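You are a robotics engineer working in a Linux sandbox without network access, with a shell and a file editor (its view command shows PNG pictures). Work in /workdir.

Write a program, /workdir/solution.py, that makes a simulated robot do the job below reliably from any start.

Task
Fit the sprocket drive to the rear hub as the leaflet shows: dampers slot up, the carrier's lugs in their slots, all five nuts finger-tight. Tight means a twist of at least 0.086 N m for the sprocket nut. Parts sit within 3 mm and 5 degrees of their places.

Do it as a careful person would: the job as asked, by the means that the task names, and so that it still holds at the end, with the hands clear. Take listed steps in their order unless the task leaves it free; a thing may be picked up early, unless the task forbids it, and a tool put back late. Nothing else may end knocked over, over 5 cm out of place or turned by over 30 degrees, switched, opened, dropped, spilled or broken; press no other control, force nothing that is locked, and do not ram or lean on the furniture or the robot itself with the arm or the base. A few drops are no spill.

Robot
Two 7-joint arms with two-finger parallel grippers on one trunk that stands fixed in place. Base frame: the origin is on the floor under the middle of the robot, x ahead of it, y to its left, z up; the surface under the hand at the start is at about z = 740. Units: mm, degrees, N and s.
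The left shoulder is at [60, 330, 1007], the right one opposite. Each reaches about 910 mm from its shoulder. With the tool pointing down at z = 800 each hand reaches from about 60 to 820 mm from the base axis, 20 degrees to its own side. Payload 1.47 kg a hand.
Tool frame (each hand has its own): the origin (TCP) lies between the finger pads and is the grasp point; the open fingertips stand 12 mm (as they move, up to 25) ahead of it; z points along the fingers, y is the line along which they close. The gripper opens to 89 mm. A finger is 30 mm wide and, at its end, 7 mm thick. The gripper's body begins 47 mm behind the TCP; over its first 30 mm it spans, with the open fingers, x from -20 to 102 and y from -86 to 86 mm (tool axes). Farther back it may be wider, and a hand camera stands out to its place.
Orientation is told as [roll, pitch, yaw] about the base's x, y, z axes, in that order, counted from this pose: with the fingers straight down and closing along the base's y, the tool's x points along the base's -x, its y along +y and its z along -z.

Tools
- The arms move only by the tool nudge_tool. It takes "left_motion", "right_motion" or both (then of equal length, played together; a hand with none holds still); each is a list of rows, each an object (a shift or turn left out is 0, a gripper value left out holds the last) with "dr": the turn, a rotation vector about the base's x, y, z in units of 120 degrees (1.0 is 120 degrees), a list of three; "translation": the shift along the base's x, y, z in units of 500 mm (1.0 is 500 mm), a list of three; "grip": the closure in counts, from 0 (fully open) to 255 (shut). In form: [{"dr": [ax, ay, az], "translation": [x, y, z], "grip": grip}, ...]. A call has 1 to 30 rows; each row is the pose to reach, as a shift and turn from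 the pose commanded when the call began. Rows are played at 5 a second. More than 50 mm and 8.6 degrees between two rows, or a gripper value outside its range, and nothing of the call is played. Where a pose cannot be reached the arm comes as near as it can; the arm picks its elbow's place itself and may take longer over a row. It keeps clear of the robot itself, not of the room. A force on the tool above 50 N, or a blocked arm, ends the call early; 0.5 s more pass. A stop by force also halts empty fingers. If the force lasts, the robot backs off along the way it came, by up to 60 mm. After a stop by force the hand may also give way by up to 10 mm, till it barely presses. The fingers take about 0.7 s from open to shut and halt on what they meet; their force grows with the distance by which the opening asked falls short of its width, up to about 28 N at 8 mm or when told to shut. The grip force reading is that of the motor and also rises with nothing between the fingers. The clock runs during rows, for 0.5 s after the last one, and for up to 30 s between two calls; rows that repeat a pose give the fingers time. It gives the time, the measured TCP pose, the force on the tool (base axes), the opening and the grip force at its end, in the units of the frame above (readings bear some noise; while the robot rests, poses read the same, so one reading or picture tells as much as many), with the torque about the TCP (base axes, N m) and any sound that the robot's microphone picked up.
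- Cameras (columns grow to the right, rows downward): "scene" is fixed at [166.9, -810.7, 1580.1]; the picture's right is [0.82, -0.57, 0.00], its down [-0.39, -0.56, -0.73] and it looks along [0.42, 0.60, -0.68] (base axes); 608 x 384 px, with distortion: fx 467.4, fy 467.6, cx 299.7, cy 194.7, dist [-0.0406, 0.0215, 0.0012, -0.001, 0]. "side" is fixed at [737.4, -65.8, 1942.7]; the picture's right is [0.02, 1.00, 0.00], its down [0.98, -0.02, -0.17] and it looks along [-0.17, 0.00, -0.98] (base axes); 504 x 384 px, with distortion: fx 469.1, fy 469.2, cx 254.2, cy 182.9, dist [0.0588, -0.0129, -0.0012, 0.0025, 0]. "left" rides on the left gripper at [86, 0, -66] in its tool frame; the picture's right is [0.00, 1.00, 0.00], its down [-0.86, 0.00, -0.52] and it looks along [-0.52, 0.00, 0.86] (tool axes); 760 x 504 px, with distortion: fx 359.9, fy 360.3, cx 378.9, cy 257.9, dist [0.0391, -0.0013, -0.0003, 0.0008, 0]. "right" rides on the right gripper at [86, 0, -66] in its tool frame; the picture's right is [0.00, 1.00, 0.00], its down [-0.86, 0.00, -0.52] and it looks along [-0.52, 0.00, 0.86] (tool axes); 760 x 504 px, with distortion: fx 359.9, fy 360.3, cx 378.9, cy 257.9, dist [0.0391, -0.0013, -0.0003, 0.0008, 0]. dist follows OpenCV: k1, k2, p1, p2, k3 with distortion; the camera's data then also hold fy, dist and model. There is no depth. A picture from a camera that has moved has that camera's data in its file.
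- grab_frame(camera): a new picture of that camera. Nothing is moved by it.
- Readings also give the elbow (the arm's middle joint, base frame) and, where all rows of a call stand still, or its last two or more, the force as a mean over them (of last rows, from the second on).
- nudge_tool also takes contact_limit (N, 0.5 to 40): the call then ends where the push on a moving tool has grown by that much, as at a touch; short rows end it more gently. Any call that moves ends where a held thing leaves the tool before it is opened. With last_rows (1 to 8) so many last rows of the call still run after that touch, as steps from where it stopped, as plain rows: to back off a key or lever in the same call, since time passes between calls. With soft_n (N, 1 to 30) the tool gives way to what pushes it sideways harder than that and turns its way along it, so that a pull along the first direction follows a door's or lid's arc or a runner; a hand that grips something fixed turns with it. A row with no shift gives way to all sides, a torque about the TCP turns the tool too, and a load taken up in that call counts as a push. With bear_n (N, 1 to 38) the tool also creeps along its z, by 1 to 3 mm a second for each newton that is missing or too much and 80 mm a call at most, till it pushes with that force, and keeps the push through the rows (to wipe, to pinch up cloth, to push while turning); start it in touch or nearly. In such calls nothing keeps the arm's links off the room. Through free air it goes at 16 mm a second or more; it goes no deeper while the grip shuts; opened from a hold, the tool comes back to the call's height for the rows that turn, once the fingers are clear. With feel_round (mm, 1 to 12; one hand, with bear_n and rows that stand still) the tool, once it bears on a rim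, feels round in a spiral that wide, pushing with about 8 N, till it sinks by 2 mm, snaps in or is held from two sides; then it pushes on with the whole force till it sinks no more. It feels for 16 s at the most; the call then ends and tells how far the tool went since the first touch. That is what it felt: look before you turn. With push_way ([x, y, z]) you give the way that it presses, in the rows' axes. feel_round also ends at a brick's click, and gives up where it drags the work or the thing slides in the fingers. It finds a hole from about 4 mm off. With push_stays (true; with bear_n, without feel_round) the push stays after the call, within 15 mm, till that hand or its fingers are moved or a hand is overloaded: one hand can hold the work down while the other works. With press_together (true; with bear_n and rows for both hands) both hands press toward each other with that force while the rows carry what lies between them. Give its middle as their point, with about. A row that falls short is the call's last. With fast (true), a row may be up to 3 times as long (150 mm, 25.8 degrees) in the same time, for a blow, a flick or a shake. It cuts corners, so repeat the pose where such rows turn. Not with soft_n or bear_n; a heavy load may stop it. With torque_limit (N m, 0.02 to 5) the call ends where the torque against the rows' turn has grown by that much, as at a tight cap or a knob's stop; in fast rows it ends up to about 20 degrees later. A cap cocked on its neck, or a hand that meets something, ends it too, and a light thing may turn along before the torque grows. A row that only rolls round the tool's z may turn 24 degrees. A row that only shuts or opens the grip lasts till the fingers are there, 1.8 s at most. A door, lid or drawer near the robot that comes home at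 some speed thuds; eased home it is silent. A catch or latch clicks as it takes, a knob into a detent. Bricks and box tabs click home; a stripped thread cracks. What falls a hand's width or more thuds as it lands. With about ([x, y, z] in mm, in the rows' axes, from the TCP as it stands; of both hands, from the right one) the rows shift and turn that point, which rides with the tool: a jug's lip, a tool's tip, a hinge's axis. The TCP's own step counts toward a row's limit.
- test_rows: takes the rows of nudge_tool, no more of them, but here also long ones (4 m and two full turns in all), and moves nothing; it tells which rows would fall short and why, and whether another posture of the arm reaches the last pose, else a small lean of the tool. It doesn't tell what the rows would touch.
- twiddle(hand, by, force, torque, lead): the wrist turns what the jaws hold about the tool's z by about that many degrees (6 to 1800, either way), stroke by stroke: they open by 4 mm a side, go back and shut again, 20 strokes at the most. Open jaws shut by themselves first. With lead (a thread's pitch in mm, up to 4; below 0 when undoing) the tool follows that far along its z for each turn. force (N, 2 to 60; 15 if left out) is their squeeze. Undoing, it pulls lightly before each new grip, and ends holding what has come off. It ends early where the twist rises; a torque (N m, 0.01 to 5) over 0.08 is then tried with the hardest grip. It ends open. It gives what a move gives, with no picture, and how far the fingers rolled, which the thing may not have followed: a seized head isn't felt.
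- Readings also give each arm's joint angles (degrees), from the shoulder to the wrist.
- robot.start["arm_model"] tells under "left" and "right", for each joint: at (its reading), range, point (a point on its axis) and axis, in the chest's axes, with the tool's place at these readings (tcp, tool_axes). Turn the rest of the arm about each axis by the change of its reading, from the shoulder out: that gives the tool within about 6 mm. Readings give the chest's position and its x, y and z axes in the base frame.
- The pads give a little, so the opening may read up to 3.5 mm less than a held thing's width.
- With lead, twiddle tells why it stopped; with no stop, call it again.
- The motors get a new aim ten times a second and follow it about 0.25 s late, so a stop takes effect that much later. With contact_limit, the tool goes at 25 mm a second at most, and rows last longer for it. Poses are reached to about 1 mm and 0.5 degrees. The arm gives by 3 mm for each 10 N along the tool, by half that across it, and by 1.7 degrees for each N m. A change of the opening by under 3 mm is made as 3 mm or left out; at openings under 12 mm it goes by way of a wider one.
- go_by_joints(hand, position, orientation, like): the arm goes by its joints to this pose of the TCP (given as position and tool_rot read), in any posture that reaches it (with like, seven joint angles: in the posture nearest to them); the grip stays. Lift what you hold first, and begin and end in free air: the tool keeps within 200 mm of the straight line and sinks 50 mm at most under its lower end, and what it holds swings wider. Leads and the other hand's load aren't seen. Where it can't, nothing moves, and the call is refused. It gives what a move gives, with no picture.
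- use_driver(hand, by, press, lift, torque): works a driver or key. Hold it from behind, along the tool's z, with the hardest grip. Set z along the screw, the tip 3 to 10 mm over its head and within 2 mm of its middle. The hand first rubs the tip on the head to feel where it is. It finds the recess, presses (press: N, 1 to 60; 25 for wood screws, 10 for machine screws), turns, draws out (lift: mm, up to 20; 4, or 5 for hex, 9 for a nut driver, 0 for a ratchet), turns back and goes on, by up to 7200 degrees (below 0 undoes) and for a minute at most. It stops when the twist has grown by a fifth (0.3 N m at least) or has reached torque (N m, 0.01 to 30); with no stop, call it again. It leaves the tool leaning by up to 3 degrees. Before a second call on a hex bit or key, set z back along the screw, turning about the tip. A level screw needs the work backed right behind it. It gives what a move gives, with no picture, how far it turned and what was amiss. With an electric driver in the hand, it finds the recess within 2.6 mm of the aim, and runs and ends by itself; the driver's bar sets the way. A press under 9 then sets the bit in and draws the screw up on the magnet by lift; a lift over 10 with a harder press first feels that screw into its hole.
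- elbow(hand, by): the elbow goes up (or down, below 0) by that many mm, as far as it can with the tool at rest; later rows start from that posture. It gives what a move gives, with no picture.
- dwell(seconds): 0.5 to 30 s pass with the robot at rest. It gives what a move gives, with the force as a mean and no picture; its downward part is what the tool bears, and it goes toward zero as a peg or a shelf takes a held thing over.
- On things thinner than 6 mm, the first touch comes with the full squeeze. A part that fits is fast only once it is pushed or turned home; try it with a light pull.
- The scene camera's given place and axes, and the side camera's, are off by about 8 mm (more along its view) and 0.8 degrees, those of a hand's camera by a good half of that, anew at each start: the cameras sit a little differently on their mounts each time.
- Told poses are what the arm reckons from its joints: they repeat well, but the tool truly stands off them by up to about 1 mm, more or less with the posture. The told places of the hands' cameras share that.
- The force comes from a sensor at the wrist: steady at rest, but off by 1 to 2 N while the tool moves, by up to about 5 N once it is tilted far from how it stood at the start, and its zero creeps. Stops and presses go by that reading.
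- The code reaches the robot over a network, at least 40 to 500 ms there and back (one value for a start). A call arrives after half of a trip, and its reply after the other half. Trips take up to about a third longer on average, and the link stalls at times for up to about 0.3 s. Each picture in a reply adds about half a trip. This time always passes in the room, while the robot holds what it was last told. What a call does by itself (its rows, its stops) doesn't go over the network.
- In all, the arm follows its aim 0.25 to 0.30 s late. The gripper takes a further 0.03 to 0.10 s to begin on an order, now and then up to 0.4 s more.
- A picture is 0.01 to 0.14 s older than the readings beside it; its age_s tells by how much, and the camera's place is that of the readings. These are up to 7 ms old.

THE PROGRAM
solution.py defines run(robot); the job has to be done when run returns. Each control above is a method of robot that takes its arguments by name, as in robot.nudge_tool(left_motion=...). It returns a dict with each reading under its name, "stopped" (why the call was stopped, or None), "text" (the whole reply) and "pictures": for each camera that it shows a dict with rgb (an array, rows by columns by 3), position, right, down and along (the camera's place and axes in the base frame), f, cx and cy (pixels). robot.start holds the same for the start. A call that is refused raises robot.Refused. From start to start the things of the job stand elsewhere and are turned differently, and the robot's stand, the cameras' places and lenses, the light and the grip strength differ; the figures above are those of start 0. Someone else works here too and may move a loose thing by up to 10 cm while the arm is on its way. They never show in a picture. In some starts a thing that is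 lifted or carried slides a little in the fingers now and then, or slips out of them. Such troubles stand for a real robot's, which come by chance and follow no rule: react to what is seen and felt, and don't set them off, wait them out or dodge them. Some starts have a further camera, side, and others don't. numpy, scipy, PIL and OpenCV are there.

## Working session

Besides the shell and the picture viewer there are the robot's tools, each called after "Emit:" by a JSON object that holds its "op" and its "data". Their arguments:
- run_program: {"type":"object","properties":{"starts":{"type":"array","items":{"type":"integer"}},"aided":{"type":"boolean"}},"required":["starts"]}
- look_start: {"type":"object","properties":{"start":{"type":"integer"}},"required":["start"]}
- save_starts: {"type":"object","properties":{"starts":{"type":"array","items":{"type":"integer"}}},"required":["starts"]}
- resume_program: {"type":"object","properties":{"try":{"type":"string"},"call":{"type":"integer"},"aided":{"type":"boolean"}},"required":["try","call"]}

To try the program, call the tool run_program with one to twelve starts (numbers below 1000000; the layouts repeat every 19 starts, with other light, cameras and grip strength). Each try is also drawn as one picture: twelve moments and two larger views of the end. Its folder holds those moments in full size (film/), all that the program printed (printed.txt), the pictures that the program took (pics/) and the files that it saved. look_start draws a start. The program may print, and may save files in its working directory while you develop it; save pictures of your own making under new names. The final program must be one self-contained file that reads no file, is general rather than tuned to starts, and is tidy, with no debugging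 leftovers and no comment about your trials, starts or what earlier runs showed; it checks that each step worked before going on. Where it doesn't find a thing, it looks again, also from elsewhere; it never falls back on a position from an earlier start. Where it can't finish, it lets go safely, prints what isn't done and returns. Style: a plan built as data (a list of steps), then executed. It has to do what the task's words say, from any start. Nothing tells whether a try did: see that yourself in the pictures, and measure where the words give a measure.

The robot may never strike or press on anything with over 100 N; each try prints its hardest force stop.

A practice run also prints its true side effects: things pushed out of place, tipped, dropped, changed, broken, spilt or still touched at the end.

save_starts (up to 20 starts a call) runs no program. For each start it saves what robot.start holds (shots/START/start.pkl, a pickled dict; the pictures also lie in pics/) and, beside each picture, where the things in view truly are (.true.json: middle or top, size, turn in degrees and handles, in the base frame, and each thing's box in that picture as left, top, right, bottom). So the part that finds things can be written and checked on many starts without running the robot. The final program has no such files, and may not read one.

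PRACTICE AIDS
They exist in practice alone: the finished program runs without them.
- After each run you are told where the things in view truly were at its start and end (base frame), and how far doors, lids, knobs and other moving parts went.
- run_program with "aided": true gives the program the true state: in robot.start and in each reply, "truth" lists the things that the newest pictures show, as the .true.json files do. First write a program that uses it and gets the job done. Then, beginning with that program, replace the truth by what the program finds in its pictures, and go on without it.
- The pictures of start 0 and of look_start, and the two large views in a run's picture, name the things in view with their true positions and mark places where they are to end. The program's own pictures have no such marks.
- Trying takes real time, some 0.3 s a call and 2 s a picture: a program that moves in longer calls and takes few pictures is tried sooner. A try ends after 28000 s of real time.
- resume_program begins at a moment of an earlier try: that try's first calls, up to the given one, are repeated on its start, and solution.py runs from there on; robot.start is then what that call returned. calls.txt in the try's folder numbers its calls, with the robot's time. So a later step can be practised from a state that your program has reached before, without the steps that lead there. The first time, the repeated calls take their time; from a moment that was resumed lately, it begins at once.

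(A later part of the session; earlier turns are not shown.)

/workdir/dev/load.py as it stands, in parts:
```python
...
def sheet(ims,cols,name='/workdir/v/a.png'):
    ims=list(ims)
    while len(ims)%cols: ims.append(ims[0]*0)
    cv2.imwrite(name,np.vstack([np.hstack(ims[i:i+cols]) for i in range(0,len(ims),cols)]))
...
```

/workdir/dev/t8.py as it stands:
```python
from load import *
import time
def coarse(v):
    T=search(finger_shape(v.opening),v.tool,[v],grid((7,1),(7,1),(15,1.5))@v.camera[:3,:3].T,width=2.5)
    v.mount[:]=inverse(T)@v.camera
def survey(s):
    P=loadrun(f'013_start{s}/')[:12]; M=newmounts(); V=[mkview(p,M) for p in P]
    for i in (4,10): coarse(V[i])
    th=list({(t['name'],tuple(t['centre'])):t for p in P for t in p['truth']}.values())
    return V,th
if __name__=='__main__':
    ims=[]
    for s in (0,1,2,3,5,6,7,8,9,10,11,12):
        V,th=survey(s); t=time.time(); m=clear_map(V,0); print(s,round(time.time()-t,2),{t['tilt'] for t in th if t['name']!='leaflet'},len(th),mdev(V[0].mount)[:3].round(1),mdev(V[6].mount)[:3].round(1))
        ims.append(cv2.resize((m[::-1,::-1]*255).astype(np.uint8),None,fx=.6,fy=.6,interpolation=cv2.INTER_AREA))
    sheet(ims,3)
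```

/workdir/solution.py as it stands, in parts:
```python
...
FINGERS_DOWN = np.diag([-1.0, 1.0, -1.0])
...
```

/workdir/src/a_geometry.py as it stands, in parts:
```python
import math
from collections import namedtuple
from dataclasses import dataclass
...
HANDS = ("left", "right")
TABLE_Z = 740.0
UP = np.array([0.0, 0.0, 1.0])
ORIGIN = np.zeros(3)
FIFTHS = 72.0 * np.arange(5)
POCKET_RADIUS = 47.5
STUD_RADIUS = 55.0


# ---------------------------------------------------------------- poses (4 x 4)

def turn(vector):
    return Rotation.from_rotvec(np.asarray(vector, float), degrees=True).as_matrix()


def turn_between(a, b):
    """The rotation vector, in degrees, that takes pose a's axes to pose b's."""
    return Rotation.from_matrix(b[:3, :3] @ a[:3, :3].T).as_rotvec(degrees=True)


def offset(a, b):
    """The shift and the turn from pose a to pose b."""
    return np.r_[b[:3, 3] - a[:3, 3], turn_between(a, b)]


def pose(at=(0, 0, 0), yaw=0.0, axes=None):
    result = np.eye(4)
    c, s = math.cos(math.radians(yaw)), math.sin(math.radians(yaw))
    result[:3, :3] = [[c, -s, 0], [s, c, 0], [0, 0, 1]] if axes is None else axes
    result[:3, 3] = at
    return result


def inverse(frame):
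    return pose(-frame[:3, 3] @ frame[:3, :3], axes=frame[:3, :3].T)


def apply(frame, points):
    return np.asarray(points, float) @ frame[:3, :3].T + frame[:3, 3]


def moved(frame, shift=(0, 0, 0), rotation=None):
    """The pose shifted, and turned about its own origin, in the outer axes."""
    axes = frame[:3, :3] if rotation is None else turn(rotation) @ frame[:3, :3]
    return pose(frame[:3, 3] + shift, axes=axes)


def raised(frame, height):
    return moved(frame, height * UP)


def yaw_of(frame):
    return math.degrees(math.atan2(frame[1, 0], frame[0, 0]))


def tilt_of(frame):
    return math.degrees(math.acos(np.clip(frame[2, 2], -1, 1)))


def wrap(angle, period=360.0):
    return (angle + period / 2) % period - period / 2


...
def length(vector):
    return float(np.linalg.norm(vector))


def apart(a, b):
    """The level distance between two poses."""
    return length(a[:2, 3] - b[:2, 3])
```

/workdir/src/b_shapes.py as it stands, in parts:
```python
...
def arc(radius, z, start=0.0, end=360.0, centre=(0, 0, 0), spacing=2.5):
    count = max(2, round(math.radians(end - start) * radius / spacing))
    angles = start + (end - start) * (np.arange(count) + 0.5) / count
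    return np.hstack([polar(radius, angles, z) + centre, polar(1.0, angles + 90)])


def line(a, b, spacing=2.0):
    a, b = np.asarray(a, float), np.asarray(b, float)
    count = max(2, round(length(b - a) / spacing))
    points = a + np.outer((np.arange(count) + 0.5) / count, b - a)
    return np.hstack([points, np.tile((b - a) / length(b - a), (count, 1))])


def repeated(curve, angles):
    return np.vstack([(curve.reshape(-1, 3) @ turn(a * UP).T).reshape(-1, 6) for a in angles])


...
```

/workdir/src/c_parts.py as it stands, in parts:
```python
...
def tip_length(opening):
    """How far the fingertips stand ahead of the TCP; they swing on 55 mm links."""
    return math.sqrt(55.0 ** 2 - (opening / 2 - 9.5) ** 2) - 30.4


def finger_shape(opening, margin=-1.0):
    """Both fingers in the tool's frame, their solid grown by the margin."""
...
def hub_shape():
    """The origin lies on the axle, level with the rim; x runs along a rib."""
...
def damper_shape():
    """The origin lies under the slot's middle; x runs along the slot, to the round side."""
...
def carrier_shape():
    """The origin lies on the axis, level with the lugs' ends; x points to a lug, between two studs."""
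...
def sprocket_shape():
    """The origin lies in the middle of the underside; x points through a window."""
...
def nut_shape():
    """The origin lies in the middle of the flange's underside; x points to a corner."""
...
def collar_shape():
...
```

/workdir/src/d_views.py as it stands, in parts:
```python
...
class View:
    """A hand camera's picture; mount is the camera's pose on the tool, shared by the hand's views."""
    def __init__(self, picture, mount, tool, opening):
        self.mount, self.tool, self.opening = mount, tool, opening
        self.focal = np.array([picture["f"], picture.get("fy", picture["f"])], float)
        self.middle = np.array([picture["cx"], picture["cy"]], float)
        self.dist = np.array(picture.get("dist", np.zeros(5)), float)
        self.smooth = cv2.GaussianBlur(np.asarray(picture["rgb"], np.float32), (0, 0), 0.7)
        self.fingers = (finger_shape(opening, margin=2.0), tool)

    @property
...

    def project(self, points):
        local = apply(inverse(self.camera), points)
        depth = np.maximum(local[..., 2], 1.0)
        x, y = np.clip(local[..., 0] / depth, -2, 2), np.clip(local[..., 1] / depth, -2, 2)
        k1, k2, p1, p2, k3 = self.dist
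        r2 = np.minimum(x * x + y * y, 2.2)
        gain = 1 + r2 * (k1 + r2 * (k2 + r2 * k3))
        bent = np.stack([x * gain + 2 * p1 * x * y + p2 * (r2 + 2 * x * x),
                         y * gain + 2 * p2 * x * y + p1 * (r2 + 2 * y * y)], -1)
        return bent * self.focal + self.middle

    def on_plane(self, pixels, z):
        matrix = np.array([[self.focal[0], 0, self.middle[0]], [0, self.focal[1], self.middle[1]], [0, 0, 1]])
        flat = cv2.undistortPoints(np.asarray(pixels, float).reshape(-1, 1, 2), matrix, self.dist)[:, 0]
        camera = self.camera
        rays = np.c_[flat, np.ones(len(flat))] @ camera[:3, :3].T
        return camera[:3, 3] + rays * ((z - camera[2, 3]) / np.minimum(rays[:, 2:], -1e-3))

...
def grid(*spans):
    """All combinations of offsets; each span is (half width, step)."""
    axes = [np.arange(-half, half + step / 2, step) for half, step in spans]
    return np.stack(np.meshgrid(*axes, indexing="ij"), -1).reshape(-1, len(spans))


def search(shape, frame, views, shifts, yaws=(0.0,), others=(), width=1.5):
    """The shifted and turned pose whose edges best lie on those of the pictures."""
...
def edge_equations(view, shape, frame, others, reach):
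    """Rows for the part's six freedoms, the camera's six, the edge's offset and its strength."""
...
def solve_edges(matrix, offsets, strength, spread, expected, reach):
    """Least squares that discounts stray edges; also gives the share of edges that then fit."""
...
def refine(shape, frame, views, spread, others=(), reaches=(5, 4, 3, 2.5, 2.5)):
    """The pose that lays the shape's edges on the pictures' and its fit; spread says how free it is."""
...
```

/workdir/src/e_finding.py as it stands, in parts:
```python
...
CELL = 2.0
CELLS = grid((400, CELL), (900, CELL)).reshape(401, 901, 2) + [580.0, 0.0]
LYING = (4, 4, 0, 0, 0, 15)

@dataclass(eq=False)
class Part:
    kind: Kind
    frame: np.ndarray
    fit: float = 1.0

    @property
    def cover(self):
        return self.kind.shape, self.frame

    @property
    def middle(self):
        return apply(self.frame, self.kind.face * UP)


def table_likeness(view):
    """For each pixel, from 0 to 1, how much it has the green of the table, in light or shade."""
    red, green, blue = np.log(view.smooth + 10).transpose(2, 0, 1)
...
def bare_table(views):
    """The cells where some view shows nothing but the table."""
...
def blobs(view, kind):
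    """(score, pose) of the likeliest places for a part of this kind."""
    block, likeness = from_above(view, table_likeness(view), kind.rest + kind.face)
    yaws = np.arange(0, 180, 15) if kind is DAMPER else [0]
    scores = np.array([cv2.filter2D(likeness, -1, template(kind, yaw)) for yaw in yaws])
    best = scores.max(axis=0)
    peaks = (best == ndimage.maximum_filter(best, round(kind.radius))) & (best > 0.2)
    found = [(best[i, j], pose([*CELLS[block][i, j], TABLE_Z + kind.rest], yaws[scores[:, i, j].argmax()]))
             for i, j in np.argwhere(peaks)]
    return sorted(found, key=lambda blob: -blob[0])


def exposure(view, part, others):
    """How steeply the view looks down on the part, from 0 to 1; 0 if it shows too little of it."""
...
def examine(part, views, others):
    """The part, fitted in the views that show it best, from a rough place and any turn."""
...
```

View /workdir/v/a.png

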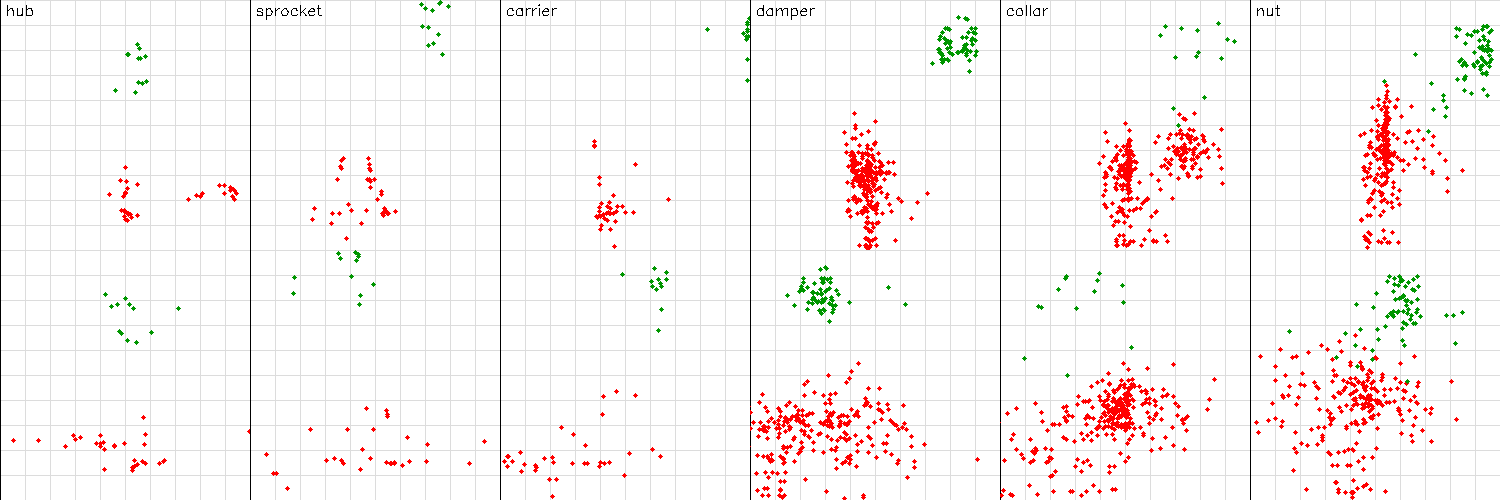

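```bash
cd /workdir && python3 - <<'E'
import re
p='src/c_parts.py'; s=open(p).read()
i=s.index('@dataclass(eq=False)')
s=s[:i]+'''def grasps(yaws, tips, width, radius=0.0, places=(0,)):
    """Tool poses in a part's frame, with the fingertips at that height."""
    return [pose(yaw=place) @ hand_pose([radius, 0, tips + tip_length(width)], yaw) for place in places for yaw in yaws]


@dataclass(eq=False)
class Kind:
    name: str
    shape: Shape
    radius: float
    face: float             # the height of its widest face
    rest: float = 0.0       # how far over the table it lies
    count: int = 1
    width: float = 0.0      # the opening when it is held
    opening: float = 0.0    # the opening before it is taken
    grasps: list = ()


HUB = Kind("hub", hub_shape(), radius=94, face=-28, rest=114.5)
DAMPER = Kind("damper", damper_shape(), radius=35, face=18, count=5, width=31.7, opening=48,
              grasps=grasps((90, -90), 15, 32, radius=-0.8))
CARRIER = Kind("carrier", carrier_shape(), radius=71, face=22, width=50, opening=64,
               grasps=grasps(range(0, 360, 36), 26, 50))
SPROCKET = Kind("sprocket", sprocket_shape(), radius=104, face=6, rest=18, width=37.2, opening=51,
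                grasps=grasps((90, -90), -1.5, 41.5, radius=40.8, places=FIFTHS))
NUT = Kind("nut", nut_shape(), radius=11, face=7, count=5, width=19.6, opening=32,
           grasps=grasps(range(0, 360, 60), 2.5, 19))
COLLAR = Kind("collar", collar_shape(), radius=14, face=13, width=28, opening=40,
              grasps=grasps(range(0, 360, 15), 4, 28))
LOOSE_KINDS = (SPROCKET, CARRIER, DAMPER, COLLAR, NUT)


'''
open(p,'w').write(s)

p='src/a_geometry.py'; s=open(p).read()
s=s.replace('import math\n','import copy\nimport math\n').replace('ORIGIN = np.zeros(3)\n','ORIGIN = np.zeros(3)\nFINGERS_DOWN = np.diag([-1.0, 1.0, -1.0])\n')
s=s.replace('def yaw_of','''def at_height(frame, z):
    return raised(frame, z - frame[2, 3])


def hand_pose(at, yaw, lean=(0, 0, 0)):
    return pose(at, axes=turn(lean) @ turn(yaw * UP) @ FINGERS_DOWN)


def yaw_and_lean(tool):
    axis = np.cross(UP, -tool[:3, 2])
    lean = axis / max(length(axis), 1e-9) * math.degrees(math.atan2(length(axis), -tool[2, 2]))
    return yaw_of(turn(-lean) @ tool[:3, :3] @ FINGERS_DOWN), lean


def yaw_of''')
open(p,'w').write(s)

p='src/d_views.py'; s=open(p).read()
s=s.replace('''        self.fingers = (finger_shape(opening, margin=2.0), tool)
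''','').replace('''    def project(self''','''    @property
    def fingers(self):
        return finger_shape(self.opening, margin=2.0), self.tool

    def in_hand(self):
        """The same view with the tool's frame in place of the base's."""
        view = copy.copy(self)
        view.tool = pose()
        return view

    def project(self''')
s=re.sub(r'    def on_plane.*?\n\n','',s,flags=re.S)
s+='''def mount_roughly(views):
    """Shifts the camera's mount till the fingers stand where the pictures show them."""
    mount = views[0].mount
    shifts = grid((8, 1), (8, 1), (15, 1.5)) @ mount[:3, :3].T
    fingers = search(finger_shape(views[0].opening), pose(), [view.in_hand() for view in views], shifts, width=2.5)
    mount[:] = inverse(fingers) @ mount


def mount_exactly(views, hub):
    """Fits the camera's mount and the hub's pose together; gives that pose and its fit."""
    mount = views[0].mount
    for reach in (9, 7, 6, 5, 4, 3, 2.5, 2, 2):
        on_hub = np.vstack([edge_equations(view, HUB.shape, hub, [view.fingers], reach) for view in views])
        on_hand = np.vstack([edge_equations(view, finger_shape(view.opening), view.tool, [], reach) for view in views])
        on_hand[:, :6] = 0
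        rows = np.vstack([on_hub[::2], on_hand])
        spread = (5, 5, 3, 0, 0, 3, 3, 3, 3, 0.3, 0.3, 0.3)
        change, fit = solve_edges(rows[:, :12], rows[:, 12], rows[:, 13], spread, 0.0, reach)
        hub = moved(hub, change[:3], change[3:6])
        mount[:] = mount @ pose(change[6:9], axes=turn(change[9:]))
    return hub, fit


'''
open(p,'w').write(s)

p='src/e_finding.py'; s=open(p).read()
s=s.replace("(best > 0.2)","(best > (0.3 if kind.radius > 50 else 0.55))")
s+='''def find(kind, views, others, known=()):
    """Parts of this kind, apart from the known ones, the best first; others are parts that stand about."""
    candidates = [(score, frame) for view in views for score, frame in blobs(view, kind)[:15]
                  if exposure(view, Part(kind, frame), others)]
    tried, found = [part.frame for part in known], []
    for score, frame in sorted(candidates, key=lambda blob: -blob[0]):
        if len(tried) >= (6 if kind.radius > 50 else 20):
            break
        if any(apart(frame, earlier) < min(20, kind.radius) for earlier in tried):
            continue
        tried.append(frame)
        part = examine(Part(kind, frame), views, others)
        if part.fit > (0.52 if kind.radius > 50 else max(0.58, 1.35 - score)):
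            found.append(part)
    distinct = []
    for part in sorted(found, key=lambda part: -part.fit):
        if all(apart(part.frame, other.frame) > min(25, 1.5 * kind.radius) for other in [*distinct, *known, *others]):
            distinct.append(part)
    return distinct


'''
open(p,'w').write(s)
E
cat > src/f_arms.py <<'E'
# ---------------------------------------------------------------- arms

WIDE_OPEN = 89.0
TRAVEL_Z = 985.0
FULL_STRETCH = 712.0
HARDEST_PUSH = 42.0


class Setback(Exception):
    """A step did not go as planned."""


class Arm:
    """One arm: its readings, its commanded pose, its moves, its camera and the part that it holds."""

    def __init__(self, robot, name, readings):
        self.robot, self.name, self.readings = robot, name, readings
        self.side = 1 if name == "left" else -1
        self.shoulder = np.array(readings["chest position"]) + [60.0, 330.0 * self.side, 0.0]
        self.mount = pose([86.5, 0, -65.5], axes=turn([0, -31.1, 0]) @ turn([0, 0, 90]))
        self.bias = np.zeros(3)     # what makes both arms agree on the hub's place
        self.aim = self.tool
        self.held = None            # a Part whose frame is given in the tool's
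        self.parked = False

    def read(self, what):
        return np.array(self.readings[f"{self.name}_{what}"], float)

    @property
    def tool(self):
        axes = Rotation.from_euler("xyz", self.read("tool_rot"), degrees=True).as_matrix()
        return pose(self.read("position") + self.bias, axes=axes @ FINGERS_DOWN)

    @property
    def opening(self):
        return float(self.read("opening"))

    def call(self, control, **arguments):
        reply = getattr(self.robot, control)(**arguments)
        self.readings.update(reply)
        self.parked = False
        return reply

    def look(self):
        picture = self.robot.grab_frame(camera=self.name)["pictures"][self.name]
        return View(picture, self.mount, self.tool, self.opening)

    def heading(self, point):
        way = point[:2] - self.shoulder[:2]
        return math.degrees(math.atan2(way[1], way[0]))

    def spin(self, tool, near=160.0):
        """The tool's yaw against the line from the shoulder: about the last joint's angle plus 180."""
        return near + wrap(self.side * (yaw_and_lean(tool)[0] - self.heading(tool[:3, 3])) - near)

    def upright(self, point, spin):
        return hand_pose(point, self.heading(point) + self.side * spin)

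    def wrist(self, tool):
        """The wrist's place, counted from the shoulder."""
        return apply(tool, -258 * UP) - self.shoulder

    def within_reach(self, tool):
        """The pose, drawn level toward the shoulder if it lies beyond the arm's stretch."""
        wrist = self.wrist(tool)
        share = math.sqrt(max(FULL_STRETCH ** 2 - wrist[2] ** 2, 1.0)) / length(wrist[:2])
        return moved(tool, np.r_[wrist[:2] * min(share - 1, 0), 0])

    def way(self, goals, step=40.0, swing=8.0):
        """Poses from the commanded one through the goals, turning the way that the wrist allows."""
        def state(tool, spin):
            return np.r_[tool[:3, 3], self.heading(tool[:3, 3]) + self.side * spin, yaw_and_lean(tool)[1]]

        spin = self.spin(self.aim, self.read("joint angles")[6] + 160)
        here, poses = state(self.aim, spin), []
        for goal in goals:
            close = self.spin(goal, spin)
            spin = close if abs(close - spin) < 20 else self.spin(goal)
            change = state(goal, spin) - here
            count = max(1, math.ceil(max(length(change[:3]) / step, length(change[3:]) / swing)))
            for k in range(1, count + 1):
                at = here + change * k / count
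                poses.append(self.within_reach(hand_pose(at[:3], at[3], at[4:])))
            here = here + change
        return poses

    def rows(self, poses):
        return [{"translation": ((p[:3, 3] - self.aim[:3, 3]) / 500).tolist(),
                 "dr": (turn_between(self.aim, p) / 120).tolist()} for p in poses]

    def play(self, poses, opening=None, **options):
        """Plays the poses as rows; gives the reason if the robot stopped them."""
        poses, restarts = list(poses), 0
        while poses:
            count = next((i for i, p in enumerate(poses[:30]) if length(turn_between(self.aim, p)) > 170), 30)
            rows = self.rows(poses[:count])
            if opening is not None:
                rows[0]["grip"] = int(np.clip(round((WIDE_OPEN - opening) / 0.3515), 0, 255)) if opening else 255
            stopped = self.call("nudge_tool", **{f"{self.name}_motion": rows}, **options)["stopped"]
            self.aim = self.tool if stopped else poses[:count][-1]
            if stopped:
                if self.held or restarts > 1 or "left the tool" not in stopped:
                    return stopped
                restarts += 1
                count = int(np.argmin([length(offset(self.aim, p)) for p in poses[:count]]))
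            del poses[:count]
        return None

    def check_hold(self):
        if self.held and abs(self.opening - self.held.kind.width) > 7:
            name, self.held = self.held.kind.name, None
            raise Setback(f"the {name} is no longer between the fingers")

    def go(self, *goals, step=40.0, opening=None):
        """Moves through free air and comes to rest at the last goal."""
        way = self.way(goals, step)
        stopped = self.play(way + 2 * way[-1:], opening)
        error = offset(self.aim, self.tool)
        share = 1.0 if length(error) > 1.1 else 0.25
        self.aim = moved(self.aim, share * error[:3], share * error[3:])
        self.check_hold()
        if stopped or length(error) > 10:
            raise Setback(f"the {self.name} hand did not arrive: {stopped or 'out of reach'}")

    def travel(self, goal, opening=None):
        """Goes up and across, to end over the goal."""
        ends = [at_height(end, max(end[2, 3], TRAVEL_Z)) for end in (self.aim, goal)]
        if opening is not None and self.aim[2, 3] < TRAVEL_Z - 30:
            self.go(ends[0])
        self.go(*ends, step=28 if self.held else 42, opening=opening)

    def park(self):
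        if not self.parked:
            self.travel(hand_pose([330, 560 * self.side, 1100], 180, [0, -25, 0]))
            self.parked = True

    def touch(self, goal, limit, step=3.0):
        """Sinks to the goal; true if the hand met something on the way."""
        stopped = self.play(self.way([goal], step), contact_limit=limit)
        if stopped and apart(goal, self.tool) < 1.5:
            self.aim = at_height(goal, self.tool[2, 3])
        self.check_hold()
        return bool(stopped)

    def load(self):
        return np.r_[self.read("force"), self.read("moment")]

    def press(self, unloaded, force, z, hardest=HARDEST_PUSH):
        """Pushes down, giving way sideways, and harder while the tool is above z; true if it got there."""
        stalls = 0
        for _ in range(40):
            push = self.load() - unloaded
            stalls = stalls + 1 if push[2] > hardest - 3 else 0
            if stalls > 3 or (self.tool[2, 3] < z and push[2] > force):
                break
            sink = min(3.0, 0.5 * (hardest - push[2]))
            if self.play([moved(self.aim, [0.2 * push[0], 0.2 * push[1], -sink], np.clip(2 * push[3:], -1, 1))]):
                break
        reached = self.tool
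        self.play(self.way([reached], step=3))
        return reached[2, 3] < z

    def grip(self, opening):
        self.play([self.aim], opening)
        return self.opening

    def let_go(self, opening, lift=45.0):
        self.held = None
        self.grip(opening)
        self.go(raised(self.aim, lift), step=10)

    def screw(self, by, lead, torque):
        """Turns what lies between the fingers; gives the reason if that stopped early."""
        stopped = self.call("twiddle", hand=self.name, by=by, lead=lead, torque=torque)["stopped"]
        self.aim = self.tool
        return stopped or ""


E
cat > src/g_bench.py <<'E'
# ---------------------------------------------------------------- what stands where

def outline(part):
    return apply(part.frame, np.vstack(part.kind.shape.curves)[::2, :3])


def clearance(tool, opening, points):
    """The distance from the hand to the nearest of the points."""
    y, tip = opening / 2, tip_length(opening)
    back, ahead, half_width, front = np.array([
        (-15.5, 15.5, y + 7.6, tip), (-15.5, 15.5, y + 13, tip - 12.7),                 # fingers
        (-20, 20, y + 25, -12), (-20, 20, y + 40, -24), (-22, 22, 70, -35),             # their links
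        (-30, 30, 70, -55), (0, 104, 25, -48), (0, 114, 25, -62), (-60, 40, 56, -80),   # body and camera
    ]).T[:, :, None]
    x, y, z = apply(inverse(tool), points).T
    gaps = np.maximum([np.maximum(back - x, x - ahead), np.abs(y) - half_width, z - front], 0)
    return math.sqrt((gaps ** 2).sum(axis=0).min(initial=1e4))


class Bench:
    """The hub with what is mounted on it, the loose parts, and whatever else the hands must miss."""

    def __init__(self, hub, views):
        self.mounted, self.loose = [Part(HUB, hub)], []
        self.update(views)
        bare = bare_table(views)
        self.room = CELL * ndimage.distance_transform_edt(bare)
        plate = repeated(line([97, -97, TABLE_Z + 12], [97, 97, TABLE_Z + 12], 4), (0, 90, 180, 270))[:, :3]
        self.fixtures = [self.leaflet(bare), plate + hub[:3, 3] * [1, 1, 0], apply(hub, arc(HUB.radius, -68)[:, :3])]

    @property
    def hub(self):
        return self.mounted[0].frame

    def on_hub(self, kind):
        return [part for part in self.mounted if part.kind is kind]

    def lying(self, kind):
        return [part for part in self.loose if part.kind is kind]

    def leaflet(self, bare):
        """Points on the leaflet: the wide thing behind the hub, which leans back from its foot."""
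        ahead, aside = (CELLS - self.hub[:2, 3]).transpose(2, 0, 1)
        covered = (~bare & (ahead > 120) & (np.abs(aside) < 400)).astype(np.uint8)
        covered = cv2.morphologyEx(covered, cv2.MORPH_OPEN, np.ones((9, 9), np.uint8))
        wide = cv2.morphologyEx(covered, cv2.MORPH_OPEN, np.ones((21, 131), np.uint8))
        depth = CELL * np.cumsum(covered & cv2.dilate(wide, np.ones((51, 25), np.uint8)), axis=0)
        depth = ndimage.maximum_filter(depth, (3, 21))[::3, ::5]
        face = (depth > 0) & (depth < 140)
        return np.c_[CELLS[::3, ::5][face], TABLE_Z + 2 * depth[face]]

    def update(self, views):
        """Brings the loose parts up to date wherever the views show the table."""
        loose = []
        for kind in LOOSE_KINDS:
            wanted = kind.count - len(self.on_hub(kind))
            if wanted:
                others = [part for part in self.mounted if part.kind.radius > 50] + loose
                shown = [part for part in self.lying(kind) if any(exposure(view, part, others) for view in views)]
                hidden = [part for part in self.lying(kind) if part not in shown]
                found = [part for part in (examine(part, views, others) for part in shown) if part.fit > 0.58]
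                found += find(kind, views, others, found)
                hidden = [part for part in hidden if all(apart(part.frame, new.frame) > 20 for new in found)]
                loose += found + (hidden if len(found) < wanted else [])
        self.loose = loose

    def obstacles(self, without=None, sprocket_on=False):
        parts = [part for part in self.mounted + self.loose if part is not without]
        if sprocket_on:
            parts.append(Part(SPROCKET, raised(self.hub, CARRIER_SEAT + SPROCKET_SEAT)))
        return np.vstack([*self.fixtures, *map(outline, parts)])

    def is_free(self, spot, kind):
        cell = np.round((spot[:2, 3] - CELLS[0, 0]) / CELL).astype(int)
        return (self.room[tuple(cell)] > kind.radius + 30 and 205 + kind.radius < apart(spot, self.hub) < 450
                and all(apart(spot, part.frame) > kind.radius + part.kind.radius + 40 for part in self.loose))

    def free_spots(self, kind, near):
        """Clear places on the table, first those that lie near and in easy reach of both hands."""
        spots = [pose([460 + x, y, TABLE_Z]) for x, y in grid((180, 30), (480, 30))]
        return sorted((spot for spot in spots if self.is_free(spot, kind)),
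                      key=lambda spot: length(np.abs(spot[:2, 3]) - [60, -330]) + 0.5 * apart(spot, near))


# ---------------------------------------------------------------- choosing a hand and a grasp

Move = namedtuple("Move", "cost arm part grasp goal")


def strain(arm, tool):
    """How awkward the pose is for the arm; infinite where it can't be taken safely."""
    stretch, spin = length(arm.wrist(raised(tool, 40))), arm.spin(tool)
    across = -arm.side * arm.heading(tool[:3, 3])
    if stretch > FULL_STRETCH - 2 or not 20 < spin < 280 or across > 68:
        return math.inf
    return stretch / 150 + (max(0, stretch - 640) / 35) ** 2 + ((spin - 150) / 90) ** 2 + max(0, across - 45) / 5


def effort(arm, tool, opening, obstacles, least_room=3.0):
    """The strain of the pose, and more the nearer the hand comes to anything on its way down to it."""
    cost = strain(arm, tool)
    if cost < math.inf:
        near = obstacles[np.linalg.norm(obstacles[:, :2] - tool[:2, 3], axis=1) < 220]
        room = min(clearance(arm.within_reach(raised(tool, lift)), opening, near) for lift in (0, 40, 80, 120))
        cost += math.inf if room < least_room else 40 / min(room, 30) + length(yaw_and_lean(tool)[1]) / 4
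    return cost


def leaning_grasps(kind):
    """The grasps, also leaning about the line of closing, with the fingertips' lower corner no deeper."""
    tips = pose([0, 0, tip_length(kind.width)])
    return [raised(grasp @ tips @ pose(axes=turn([0, lean, 0])) @ inverse(tips), 15 * abs(math.sin(math.radians(lean))))
            for grasp in kind.grasps for lean in ((0,) if kind.radius > 50 else (0, 8, -8, 16, -16))]


def any_turn(frame):
    return [frame @ pose(yaw=yaw) for yaw in range(0, 360, 30)]


def cheapest(moves):
    return min((move for move in moves if move and move.cost < math.inf), key=lambda move: move.cost, default=None)


def pickups(arms, part, options, obstacles, least_room=3.0):
    """The ways to take the part, still without a goal."""
    moves = [Move(effort(arm, part.frame @ grasp, part.kind.opening, obstacles, least_room), arm, part, grasp, None)
             for arm in arms for grasp in options]
    return [move for move in moves if move.cost < math.inf]


def direct_move(arms, part, seats, obstacles, least_room=3.0):
    """The best way for one hand to bring the part to one of the seats."""
    options = leaning_grasps(COLLAR) if part.kind is COLLAR else part.kind.grasps
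    return cheapest(move._replace(cost=move.cost + strain(move.arm, seat @ move.grasp), goal=seat)
                    for move in pickups(arms, part, options, obstacles, least_room) for seat in seats)


def relay_move(arms, part, seats, bench):
    """The best way to bring the part to a place on the table from which a direct move is easy."""
    kind, moves = part.kind, []
    obstacles, later = bench.obstacles(part), bench.obstacles(part, sprocket_on=kind in (NUT, COLLAR))
    firsts = [cheapest(pickups([arm], part, leaning_grasps(kind), obstacles)) for arm in arms]
    for spot in bench.free_spots(kind, part.frame)[:24:3]:
        for goal in [spot] if kind in (NUT, COLLAR) else any_turn(spot):
            second = direct_move(arms, Part(kind, goal), seats, later, least_room=12)
            for first in filter(None, firsts if second else ()):
                for turned in any_turn(goal) if kind in (NUT, COLLAR) else [goal]:
                    cost = first.cost + effort(first.arm, turned @ first.grasp, kind.opening, obstacles) + second.cost
                    moves.append(first._replace(cost=cost, goal=turned))
    return cheapest(moves)


E
cat > src/h_steps.py <<'E'
# ---------------------------------------------------------------- the steps of the job

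class Fitter:
    """Does the steps; each checks its own result and raises Setback if it has to be done again."""

    def __init__(self, robot):
        readings = dict(robot.start)
        self.arms = [Arm(robot, name, readings) for name in HANDS]
        self.arm = self.arms[0]
        self.bench = None
        self.surveys = 0

    def use(self, arm):
        for other in self.arms:
            if other is not arm:
                other.park()
        self.arm = arm
        return arm

    # ---- looking

    def survey(self):
        """Views of the whole table with both hands, from other places each time."""
        shift = (0, 110, -90)[self.surveys % 3]
        self.surveys += 1
        views = []
        for arm in self.arms:
            self.use(arm).park()
            for x, y in ((460, 480), (600, 480), (600, 150), (460, 150), (330, 150), (330, 480)):
                arm.travel(hand_pose([x, arm.side * (y + shift), 1100], 180, [0, -25, 0]), WIDE_OPEN)
                views.append(arm.look())
        return views

    def views_of_hub(self, hub, spins=(70, 230)):
        arm, views = self.arm, []
        for spin in sorted(spins, reverse=bool(arm.spin(arm.aim) > 150)):
            arm.travel(arm.upright(hub[:3, 3], spin), WIDE_OPEN)
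            views.append(arm.look())
        return views

    def take_stock(self):
        views = self.survey()
        for arm in self.arms:
            mount_roughly([view for view in views if view.mount is arm.mount][:4])
        found = find(HUB, views, [])
        if not found:
            raise Setback("the hub is not to be seen")
        hubs = []
        for arm in reversed(self.arms):
            self.use(arm)
            hub, fit = mount_exactly(self.views_of_hub(found[0].frame, (40, 115, 190, 265)), found[0].frame)
            if fit < 0.45:
                raise Setback(f"the {arm.name} camera does not show the hub where it was expected")
            hubs.append(hub)
        self.arm.bias += (hubs[0][:3, 3] - hubs[1][:3, 3]) * [1, 1, 0]
        self.arm.aim = self.arm.tool
        self.bench = Bench(hubs[0], views)

    def measure(self, part, views, spread=(2, 2, 2, 1, 1, 2)):
        """Fits a part on the hub anew."""
        covers = [other.cover for other in self.bench.mounted if other is not part and other.kind is not DAMPER]
        part.frame, part.fit = refine(part.kind.shape, part.frame, views, spread, covers, (7, 5, 4, 3, 2.5, 2.5))
        return part

    def check_seat(self, part, seat, views):
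        self.measure(part, views)
        if part.fit < 0.4 or length(part.frame[:3, 3] - seat[:3, 3]) > 2.2 or tilt_of(part.frame) > 4:
            raise Setback(f"the {part.kind.name} does not sit in its place")

    # ---- taking and putting down

    def pick(self, choose):
        """Takes a part as choose() advises, after a look from above; gives the move, or None if there is none."""
        for attempt in range(6):
            move = choose()
            if move is None:
                return None
            arm, tool = self.use(move.arm), move.part.frame @ move.grasp
            confirmed = attempt > 0 and apart(arm.aim, tool) < 60
            arm.travel(tool, WIDE_OPEN)
            if confirmed and self.take(move):
                return move
            self.bench.update([arm.look()])
        raise Setback("no part stayed where it was seen")

    def take(self, move):
        arm, part, kind = move.arm, move.part, move.part.kind
        arm.grip(kind.opening)
        arm.go(raised(part.frame @ move.grasp, 35))
        covers = [other.cover for other in self.bench.mounted if other.kind.radius > 50]
        frame, fit = refine(kind.shape, part.frame, [arm.look()], LYING, covers, (8, 6, 4, 3, 2.5, 2.5))
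        if fit < 0.4 or arm.touch(frame @ move.grasp, limit=6, step=5):
            arm.travel(arm.aim, WIDE_OPEN)
            return False
        if abs(arm.grip(0) - kind.width) > 3.5:
            arm.let_go(kind.opening)
            raise Setback(f"the fingers did not close on the {kind.name}")
        in_hand = inverse(move.grasp)
        in_hand[[0, 2], 3] = (inverse(arm.tool) @ frame)[[0, 2], 3]
        arm.held = Part(kind, in_hand)
        self.bench.loose.remove(part)
        arm.go(raised(arm.aim, 20), step=5)
        return True

    def put_down(self, spot):
        arm, kind = self.arm, self.arm.held.kind
        arm.travel(spot @ inverse(arm.held.frame))
        self.bench.update([arm.look()])
        if not self.bench.is_free(spot, kind):
            raise Setback(f"the place for the {kind.name} is taken")
        arm.touch(raised(self.hover(spot, 15), -4), limit=4)
        self.bench.loose.append(Part(kind, spot))
        arm.let_go(kind.opening)

    def fetch(self, kind, seats):
        """Gets a part of this kind into a hand that reaches one of the seats; gives that seat."""
        def choose():
            bench = self.bench
            parts = sorted(bench.lying(kind), key=lambda part: apart(part.frame, self.arm.aim))
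            moves = itertools.chain((direct_move(self.arms, part, seats, bench.obstacles(part), room)
                                     for room in (10, 4) for part in parts),
                                    (relay_move(self.arms, part, seats, bench) for part in parts))
            return next(filter(None, moves), None)

        for _ in range(3):
            move = self.pick(choose)
            if move is None:
                self.bench.update(self.survey())
            elif any(move.goal is seat for seat in seats):
                return move.goal
            else:
                self.put_down(move.goal)
        raise Setback(f"no {kind.name} was found that a hand can take")

    def hover(self, seat, height):
        """Brings the held part over its seat and looks how it lies in the hand; gives the tool's pose at the seat."""
        arm, held = self.arm, self.arm.held
        arm.travel(seat @ inverse(held.frame))
        arm.go(raised(seat, height) @ inverse(held.frame), step=25)
        refine(held.kind.shape, held.frame, [arm.look().in_hand()], (2, 0.5, 2, 1, 4, 2))
        tool = seat @ inverse(held.frame)
        arm.go(raised(tool, height - 3), step=3)
        return tool

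    # ---- the assembly

    def make_room(self):
        """Moves away the small parts that the hands could not get at under the mounted sprocket."""
        bench, seats = self.bench, any_turn(raised(self.bench.hub, 20))

        def choose():
            for part in bench.lying(COLLAR) + bench.lying(NUT):
                if apart(part.frame, bench.hub) < 220:
                    later = bench.obstacles(part, sprocket_on=True)
                    if not direct_move(self.arms, part, seats, later[later[:, 2] > TABLE_Z + 45], least_room=10):
                        move = relay_move(self.arms, part, seats, bench)
                        if move:
                            return move
            return None

        for _ in range(NUT.count + COLLAR.count):
            move = self.pick(choose)
            if move is None:
                return
            self.put_down(move.goal)

    def set_damper(self):
        pockets = [self.bench.hub @ pose(yaw=36 + yaw) @ pose([POCKET_RADIUS, 0, DAMPER_SEAT]) for yaw in FIFTHS]
        filled = [part.frame for part in self.bench.on_hub(DAMPER)]
        seat = self.fetch(DAMPER, [pocket for pocket in pockets if all(apart(pocket, full) > 20 for full in filled)])
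        arm = self.arm
        tool = self.hover(seat, 32)
        arm.touch(raised(tool, 8), limit=18)
        if arm.tool[2, 3] > tool[2, 3] + 19:
            raise Setback("the damper does not enter its pocket")
        self.bench.mounted.append(Part(DAMPER, seat))
        arm.let_go(38, lift=52)

    def press_damper(self):
        arm, seat = self.arm, self.bench.on_hub(DAMPER)[-1].frame
        tool = min((seat @ grasp for grasp in grasps((0, 180), 22, 19)), key=lambda tool: abs(arm.spin(tool) - 150))
        arm.go(raised(tool, 55), raised(tool, 22), opening=19)
        unloaded = arm.load()
        arm.touch(tool, limit=6, step=5)
        home = arm.press(unloaded, 24, tool[2, 3] + 1.5)
        arm.go(raised(tool, 45), step=15)
        if not home:
            raise Setback("the damper stands proud of its pocket")

    def set_carrier(self):
        seat = self.fetch(CARRIER, [self.bench.hub @ pose([0, 0, CARRIER_SEAT], 36 + yaw) for yaw in FIFTHS])
        arm = self.arm
        tool = self.hover(seat, 76)
        unloaded = arm.load()
        arm.touch(tool, limit=8, step=5)
        if not arm.press(unloaded, 14, tool[2, 3] + 1.0):
            raise Setback("the carrier's lugs do not go into the slots")
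        self.bench.mounted.append(Part(CARRIER, seat))
        arm.let_go(60)

    def check_carrier(self):
        hub = self.bench.hub
        self.check_seat(self.bench.on_hub(CARRIER)[0], raised(hub, CARRIER_SEAT), self.views_of_hub(hub))

    def on_carrier(self, height, yaw=0.0, radius=0.0):
        """An upright pose in the carrier's frame."""
        carrier = self.bench.on_hub(CARRIER)[0].frame
        return pose(carrier[:3, 3], yaw_of(carrier) + yaw) @ pose([radius, 0, height])

    def lay_sprocket(self):
        """The sprocket is carried by its inner ring, so it can only be laid on top of the boss, off centre."""
        lying = self.bench.lying(SPROCKET)
        seat = self.fetch(SPROCKET, [self.on_carrier(CARRIER_TOP, yaw) for yaw in FIFTHS])
        self.bench.fixtures += [apply(part.frame, arc(80, 0)[:, :3]) for part in lying]
        arm = self.arm
        outward = (seat @ inverse(arm.held.frame))[:2, 3] - seat[:2, 3]
        seat = moved(seat, np.r_[8 * outward / length(outward), 0])
        tool = self.hover(seat, 40)
        arm.touch(raised(tool, -3), limit=6, step=4)
        if arm.tool[2, 3] > tool[2, 3] + 8:
            raise Setback("the sprocket met something above the carrier")
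        self.bench.mounted.append(Part(SPROCKET, seat))
        arm.let_go(49)

    def seat_sprocket(self):
        arm, sprocket = self.arm, self.bench.on_hub(SPROCKET)[0]
        self.measure(sprocket, self.views_of_hub(self.bench.hub))
        seats = [self.on_carrier(SPROCKET_SEAT, yaw) for yaw in FIFTHS]
        seat = min(seats, key=lambda seat: length(turn_between(seat, sprocket.frame)))
        tools = [sprocket.frame @ grasp for grasp in grasps((90, -90), -4, 21, radius=93.7, places=FIFTHS)]
        tool = min(tools, key=lambda tool: strain(arm, tool) - apart(tool, seat))
        arm.travel(tool, 30)
        arm.go(raised(tool, 20))
        if arm.touch(tool, limit=5, step=5) or abs(arm.grip(0) - 21.3) > 3.5:
            arm.let_go(30)
            raise Setback("the fingers did not close on the sprocket's rim")
        tool = seat @ inverse(sprocket.frame) @ tool
        arm.play(arm.way([at_height(tool, arm.aim[2, 3] + 1)] * 3 + [raised(tool, -2)], step=1.0))
        arm.let_go(30)
        views = self.views_of_hub(self.bench.hub)
        sprocket.frame = search(SPROCKET.shape, seat, views, grid((4, 1), (4, 1), (10, 1)) + 8 * UP)
        self.check_seat(sprocket, seat, views)
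        self.measure(self.bench.on_hub(CARRIER)[0], views, (1, 1, 0, 0, 0, 2))

    def set_nut(self, stud):
        seat = self.fetch(NUT, any_turn(self.on_carrier(CARRIER_TOP, 36 + FIFTHS[stud], STUD_RADIUS)))
        arm = self.arm
        tool = self.hover(seat, 10)
        arm.touch(raised(tool, -8), limit=4, step=2)
        arm.held = None
        for _ in range(4):
            stopped = arm.screw(1800, THREAD_PITCH, NUT_TORQUE)
            if stopped:
                break
        sunk = tool[2, 3] - arm.tool[2, 3]
        arm.go(raised(arm.aim, 40), step=10)
        if "torque asked for" not in stopped or sunk < CARRIER_TOP - NUT_SEAT - 2.5:
            raise Setback("the nut did not run down its stud")
        nut = Part(NUT, raised(seat, NUT_SEAT - CARRIER_TOP))
        self.bench.mounted.append(nut)
        views = self.views_of_hub(self.bench.hub)
        nut.frame = search(NUT.shape, nut.frame, views, ORIGIN[None], np.arange(0, 60, 5))
        self.measure(nut, views, (1, 1, 2, 0, 0, 10))
        self.measure(self.bench.on_hub(CARRIER)[0], views, (1, 1, 0, 0, 0, 2))

    def tighten_nut(self, number):
        seat = self.bench.on_hub(NUT)[number].frame
        move = cheapest(Move(strain(arm, seat @ grasp) + 2 * (arm is not self.arm), arm, None, grasp, seat)
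                        for arm in self.arms for grasp in NUT.grasps)
        arm, tool = self.use(move.arm), seat @ move.grasp
        arm.travel(tool, 28)
        arm.go(raised(tool, 16))
        if arm.touch(tool, limit=5, step=4):
            raise Setback("the fingers do not go over the nut")
        stopped = arm.screw(360, THREAD_PITCH, NUT_TORQUE)
        arm.go(raised(arm.aim, 40), step=10)
        if "torque asked for" not in stopped:
            raise Setback("the nut does not come tight")

    def set_collar(self):
        seat = self.fetch(COLLAR, any_turn(at_height(self.bench.hub, self.on_carrier(CARRIER_TOP)[2, 3])))
        arm = self.arm
        tool = self.hover(seat, 33)
        unloaded = arm.load()
        arm.touch(tool, limit=5)
        if not arm.press(unloaded, 6, tool[2, 3] + 1.2, hardest=30):
            raise Setback("the collar does not slide down the axle")
        self.bench.mounted.append(Part(COLLAR, seat))
        arm.let_go(COLLAR.opening)

    def check_collar(self):
        self.check_seat(self.bench.on_hub(COLLAR)[0], self.on_carrier(CARRIER_TOP), self.views_of_hub(self.bench.hub))

    def stand_clear(self):
        self.arm.park()

    def recover(self):
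        """Frees the working hand: what it holds goes onto the table, and it goes up."""
        arm = self.arm
        arm.play(arm.way([arm.tool, raised(arm.tool, 30)], step=4))
        if arm.held:
            kind, grasp, obstacles = arm.held.kind, inverse(arm.held.frame), self.bench.obstacles()
            move = cheapest(Move(effort(arm, goal @ grasp, kind.opening, obstacles), arm, None, grasp, goal)
                            for spot in self.bench.free_spots(kind, arm.aim)[:40:2] for goal in any_turn(spot))
            if move:
                self.put_down(move.goal)
        arm.travel(arm.aim)


E
cat > src/i_plan.py <<'E'
# ---------------------------------------------------------------- the plan

Step = namedtuple("Step", "words action arguments", defaults=[()])
TRIES = 4
CROSSWISE = (0, 2, 4, 1, 3)

PLAN = [
    Step("find the hub and the parts", Fitter.take_stock),
    Step("move small parts away from the hub", Fitter.make_room),
    *(step for number in range(1, 6) for step in (
        Step(f"set damper {number} into a pocket, slot up", Fitter.set_damper),
        Step(f"press damper {number} home", Fitter.press_damper))),
    Step("set the carrier's lugs into the slots", Fitter.set_carrier),
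    Step("check the carrier", Fitter.check_carrier),
    Step("lay the sprocket on the carrier", Fitter.lay_sprocket),
    Step("lower the sprocket over the studs", Fitter.seat_sprocket),
    *(Step(f"screw on nut {number + 1}", Fitter.set_nut, (stud,)) for number, stud in enumerate(CROSSWISE)),
    *(Step(f"tighten nut {number + 1}", Fitter.tighten_nut, (number,)) for number in range(5)),
    Step("slide the collar onto the axle", Fitter.set_collar),
    Step("check the collar", Fitter.check_collar),
    Step("take the hands clear", Fitter.stand_clear),
]


def attempt(robot, fitter, step):
    """Does the step once; true if it worked."""
    try:
        step.action(fitter, *step.arguments)
    except (Setback, robot.Refused) as trouble:
        print(f"Could not {step.words}: {trouble}.")
        return False
    return True


def run(robot):
    fitter = Fitter(robot)
    for index, step in enumerate(PLAN):
        for _ in range(TRIES):
            if attempt(robot, fitter, step):
                break
            any(attempt(robot, fitter, Step("free the hand", Fitter.recover)) for _ in range(TRIES))
        else:
            attempt(robot, fitter, PLAN[-1])
            print("Not done: " + "; ".join(step.words for step in PLAN[index:-1]) + ".")
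            return
    print("The sprocket drive is fitted.")
E
python3 - <<'E'
p='/workdir/src/a_geometry.py'; s=open(p).read()
s=s.replace('import math\n','import itertools\nimport math\n').replace('''POCKET_RADIUS = 47.5
STUD_RADIUS = 55.0
''','''
POCKET_RADIUS = 47.5
STUD_RADIUS = 55.0
DAMPER_SEAT, CARRIER_SEAT = -21.5, -15.5                    # undersides, from the hub's rim
SPROCKET_SEAT, NUT_SEAT, CARRIER_TOP = 23.8, 30.8, 40.8     # from the ends of the carrier's lugs
THREAD_PITCH = 1.5
NUT_TORQUE = 0.14
''')
open(p,'w').write(s)
E
grep -h "left the tool" runs/*/printed.txt | head -3 | cut -c1-400
```

```text
  #88 l nudge  t 138.9 [493.4, -10.8, 901.7] [0.2, -0.1, 73.2] F [0.3, 0.1, -0.1] M [-0.01, 0.06, 0.0] o 12.0 0.0 j -71 stopped in row 3 (left hand): the held thing left the tool; the commanded pose is now the measured one
  #3 l nudge  t 173.9 [451.1, -45.3, 929.0] [-0.2, -0.3, 91.2] F [0.0, 0.4, -0.2] M [-0.04, 0.02, 0.01] o 18.8 0.0 j -48 stopped in row 3 (left hand): the held thing left the tool; the commanded pose is now the measured one
  #17 l nudge  t 184.2 [451.5, -44.6, 925.6] [0.7, -0.2, 91.1] F [-0.2, -0.1, 0.1] M [0.01, -0.03, 0.01] o 17.7 0.0 j -49 stopped in row 3 (left hand): the held thing left the tool; the commanded pose is now the measured one
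```

```bash
cd /workdir/dev && cat > t11.py <<'E'
from t8 import *
import sys
def fake(s):
    st=pickle.load(open(f'../shots/{s}/start.pkl','rb'))
    return [Arm(None,h,st) for h in HANDS]
def ds(m):
    if m is None: return 'None'
    T=m.part.frame@m.grasp
    return f"{m.arm.name[0]}{m.cost:.0f}"+(f" lean{length(yaw_and_lean(T)[1]):.0f}" if T[2,2]>-.999 else '')
def bmap(b):
    im=np.dstack([(np.clip(b.room*4,0,100)+(b.room>0)*60).astype(np.uint8)]*3).copy()
    for q in b.obstacles():
        c=((q[:2]-CELLS[0,0])/CELL).astype(int); h=int(np.clip(q[2]-740,0,255)); cv2.circle(im,(int(c[1]),int(c[0])),1,(0,255-h,255),-1)
    return cv2.resize(im[::-1,::-1],None,fx=.55,fy=.55,interpolation=cv2.INTER_AREA)
if __name__=='__main__':
  ims=[]
  for s in map(int,sys.argv[1:]):
    V,th=survey(s); arms=fake(s); t0=time.time()
    hub=find(HUB,V,[]); b=Bench(hub[0].frame,V); ims.append(bmap(b)); t1=time.time()
    out=f"{s} hub {b.hub[:2,3].round()} {yaw_of(b.hub):.0f} "+''.join(str(len(b.lying(k))) for k in LOOSE_KINDS)
    H=b.hub
    S={DAMPER:[H@pose(yaw=36+y)@pose([47.5,0,-22]) for y in FIFTHS],CARRIER:[H@pose([0,0,-16],36+y) for y in FIFTHS],SPROCKET:[H@pose([0,0,25],36+y) for y in FIFTHS],NUT:any_turn(raised(H,20)),COLLAR:any_turn(raised(H,25))}
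    for p in b.lying(COLLAR)+b.lying(NUT):
        later=b.obstacles(p,True)
        if apart(p.frame,H)<220 and not direct_move(arms,p,S[NUT],later[later[:,2]>785],10):
            m=relay_move(arms,p,S[NUT],b); out+=f" [early {p.kind.name} r{apart(p.frame,H):.0f} {ds(m)}]"
            if m: p.frame=m.goal
    for k in S:
        out+=' '+k.name[:3]+':'
        for p in b.lying(k):
            m=direct_move(arms,p,S[k],b.obstacles(p),10) or direct_move(arms,p,S[k],b.obstacles(p),4)
            if m:
                out+=' '+ds(m)
                if k is DAMPER: S[k]=[x for x in S[k] if x is not m.goal]
            else: m=relay_move(arms,p,S[k],b); out+=f" RELAY({ds(m)} {m.goal[:2,3] if m else ''})"
            b.loose.remove(p)
            if k.radius>50: b.mounted.append(Part(k,S[k][0]))
    print(out,f"{t1-t0:.0f}s {time.time()-t1:.0f}s",flush=True)
  sheet(ims,3,f'../v/m{sys.argv[1]}.png')
E
export OMP_NUM_THREADS=1; (python3 t11.py 0 1 2 3 5 6 & python3 t11.py 7 8 9 10 11 12; wait)
```

```text
0 hub [ 600. -150.] 18 11505 [early nut r146 r20] [early nut r168 r20] [early nut r147 r25 lean8] dam: l13 RELAY(None ) r15 RELAY(None ) r12 car: r13 spr: r9 nut: r8 r8 r9 r9 r10 col: 11s 0sTraceback (most recent call last):
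  File "/workdir/dev/t11.py", line 19, in <module>
    hub=find(HUB,V,[]); b=Bench(hub[0].frame,V); ims.append(bmap(b)); t1=time.time()
                                ~~~^^^
IndexError: list index out of range
Traceback (most recent call last):
  File "/workdir/dev/t11.py", line 19, in <module>
    hub=find(HUB,V,[]); b=Bench(hub[0].frame,V); ims.append(bmap(b)); t1=time.time()
                                ~~~^^^
IndexError: list index out of range
```

View /workdir/v/m0.png

```text
The path /workdir/v/m0.png does not exist. Please provide a valid path.
```

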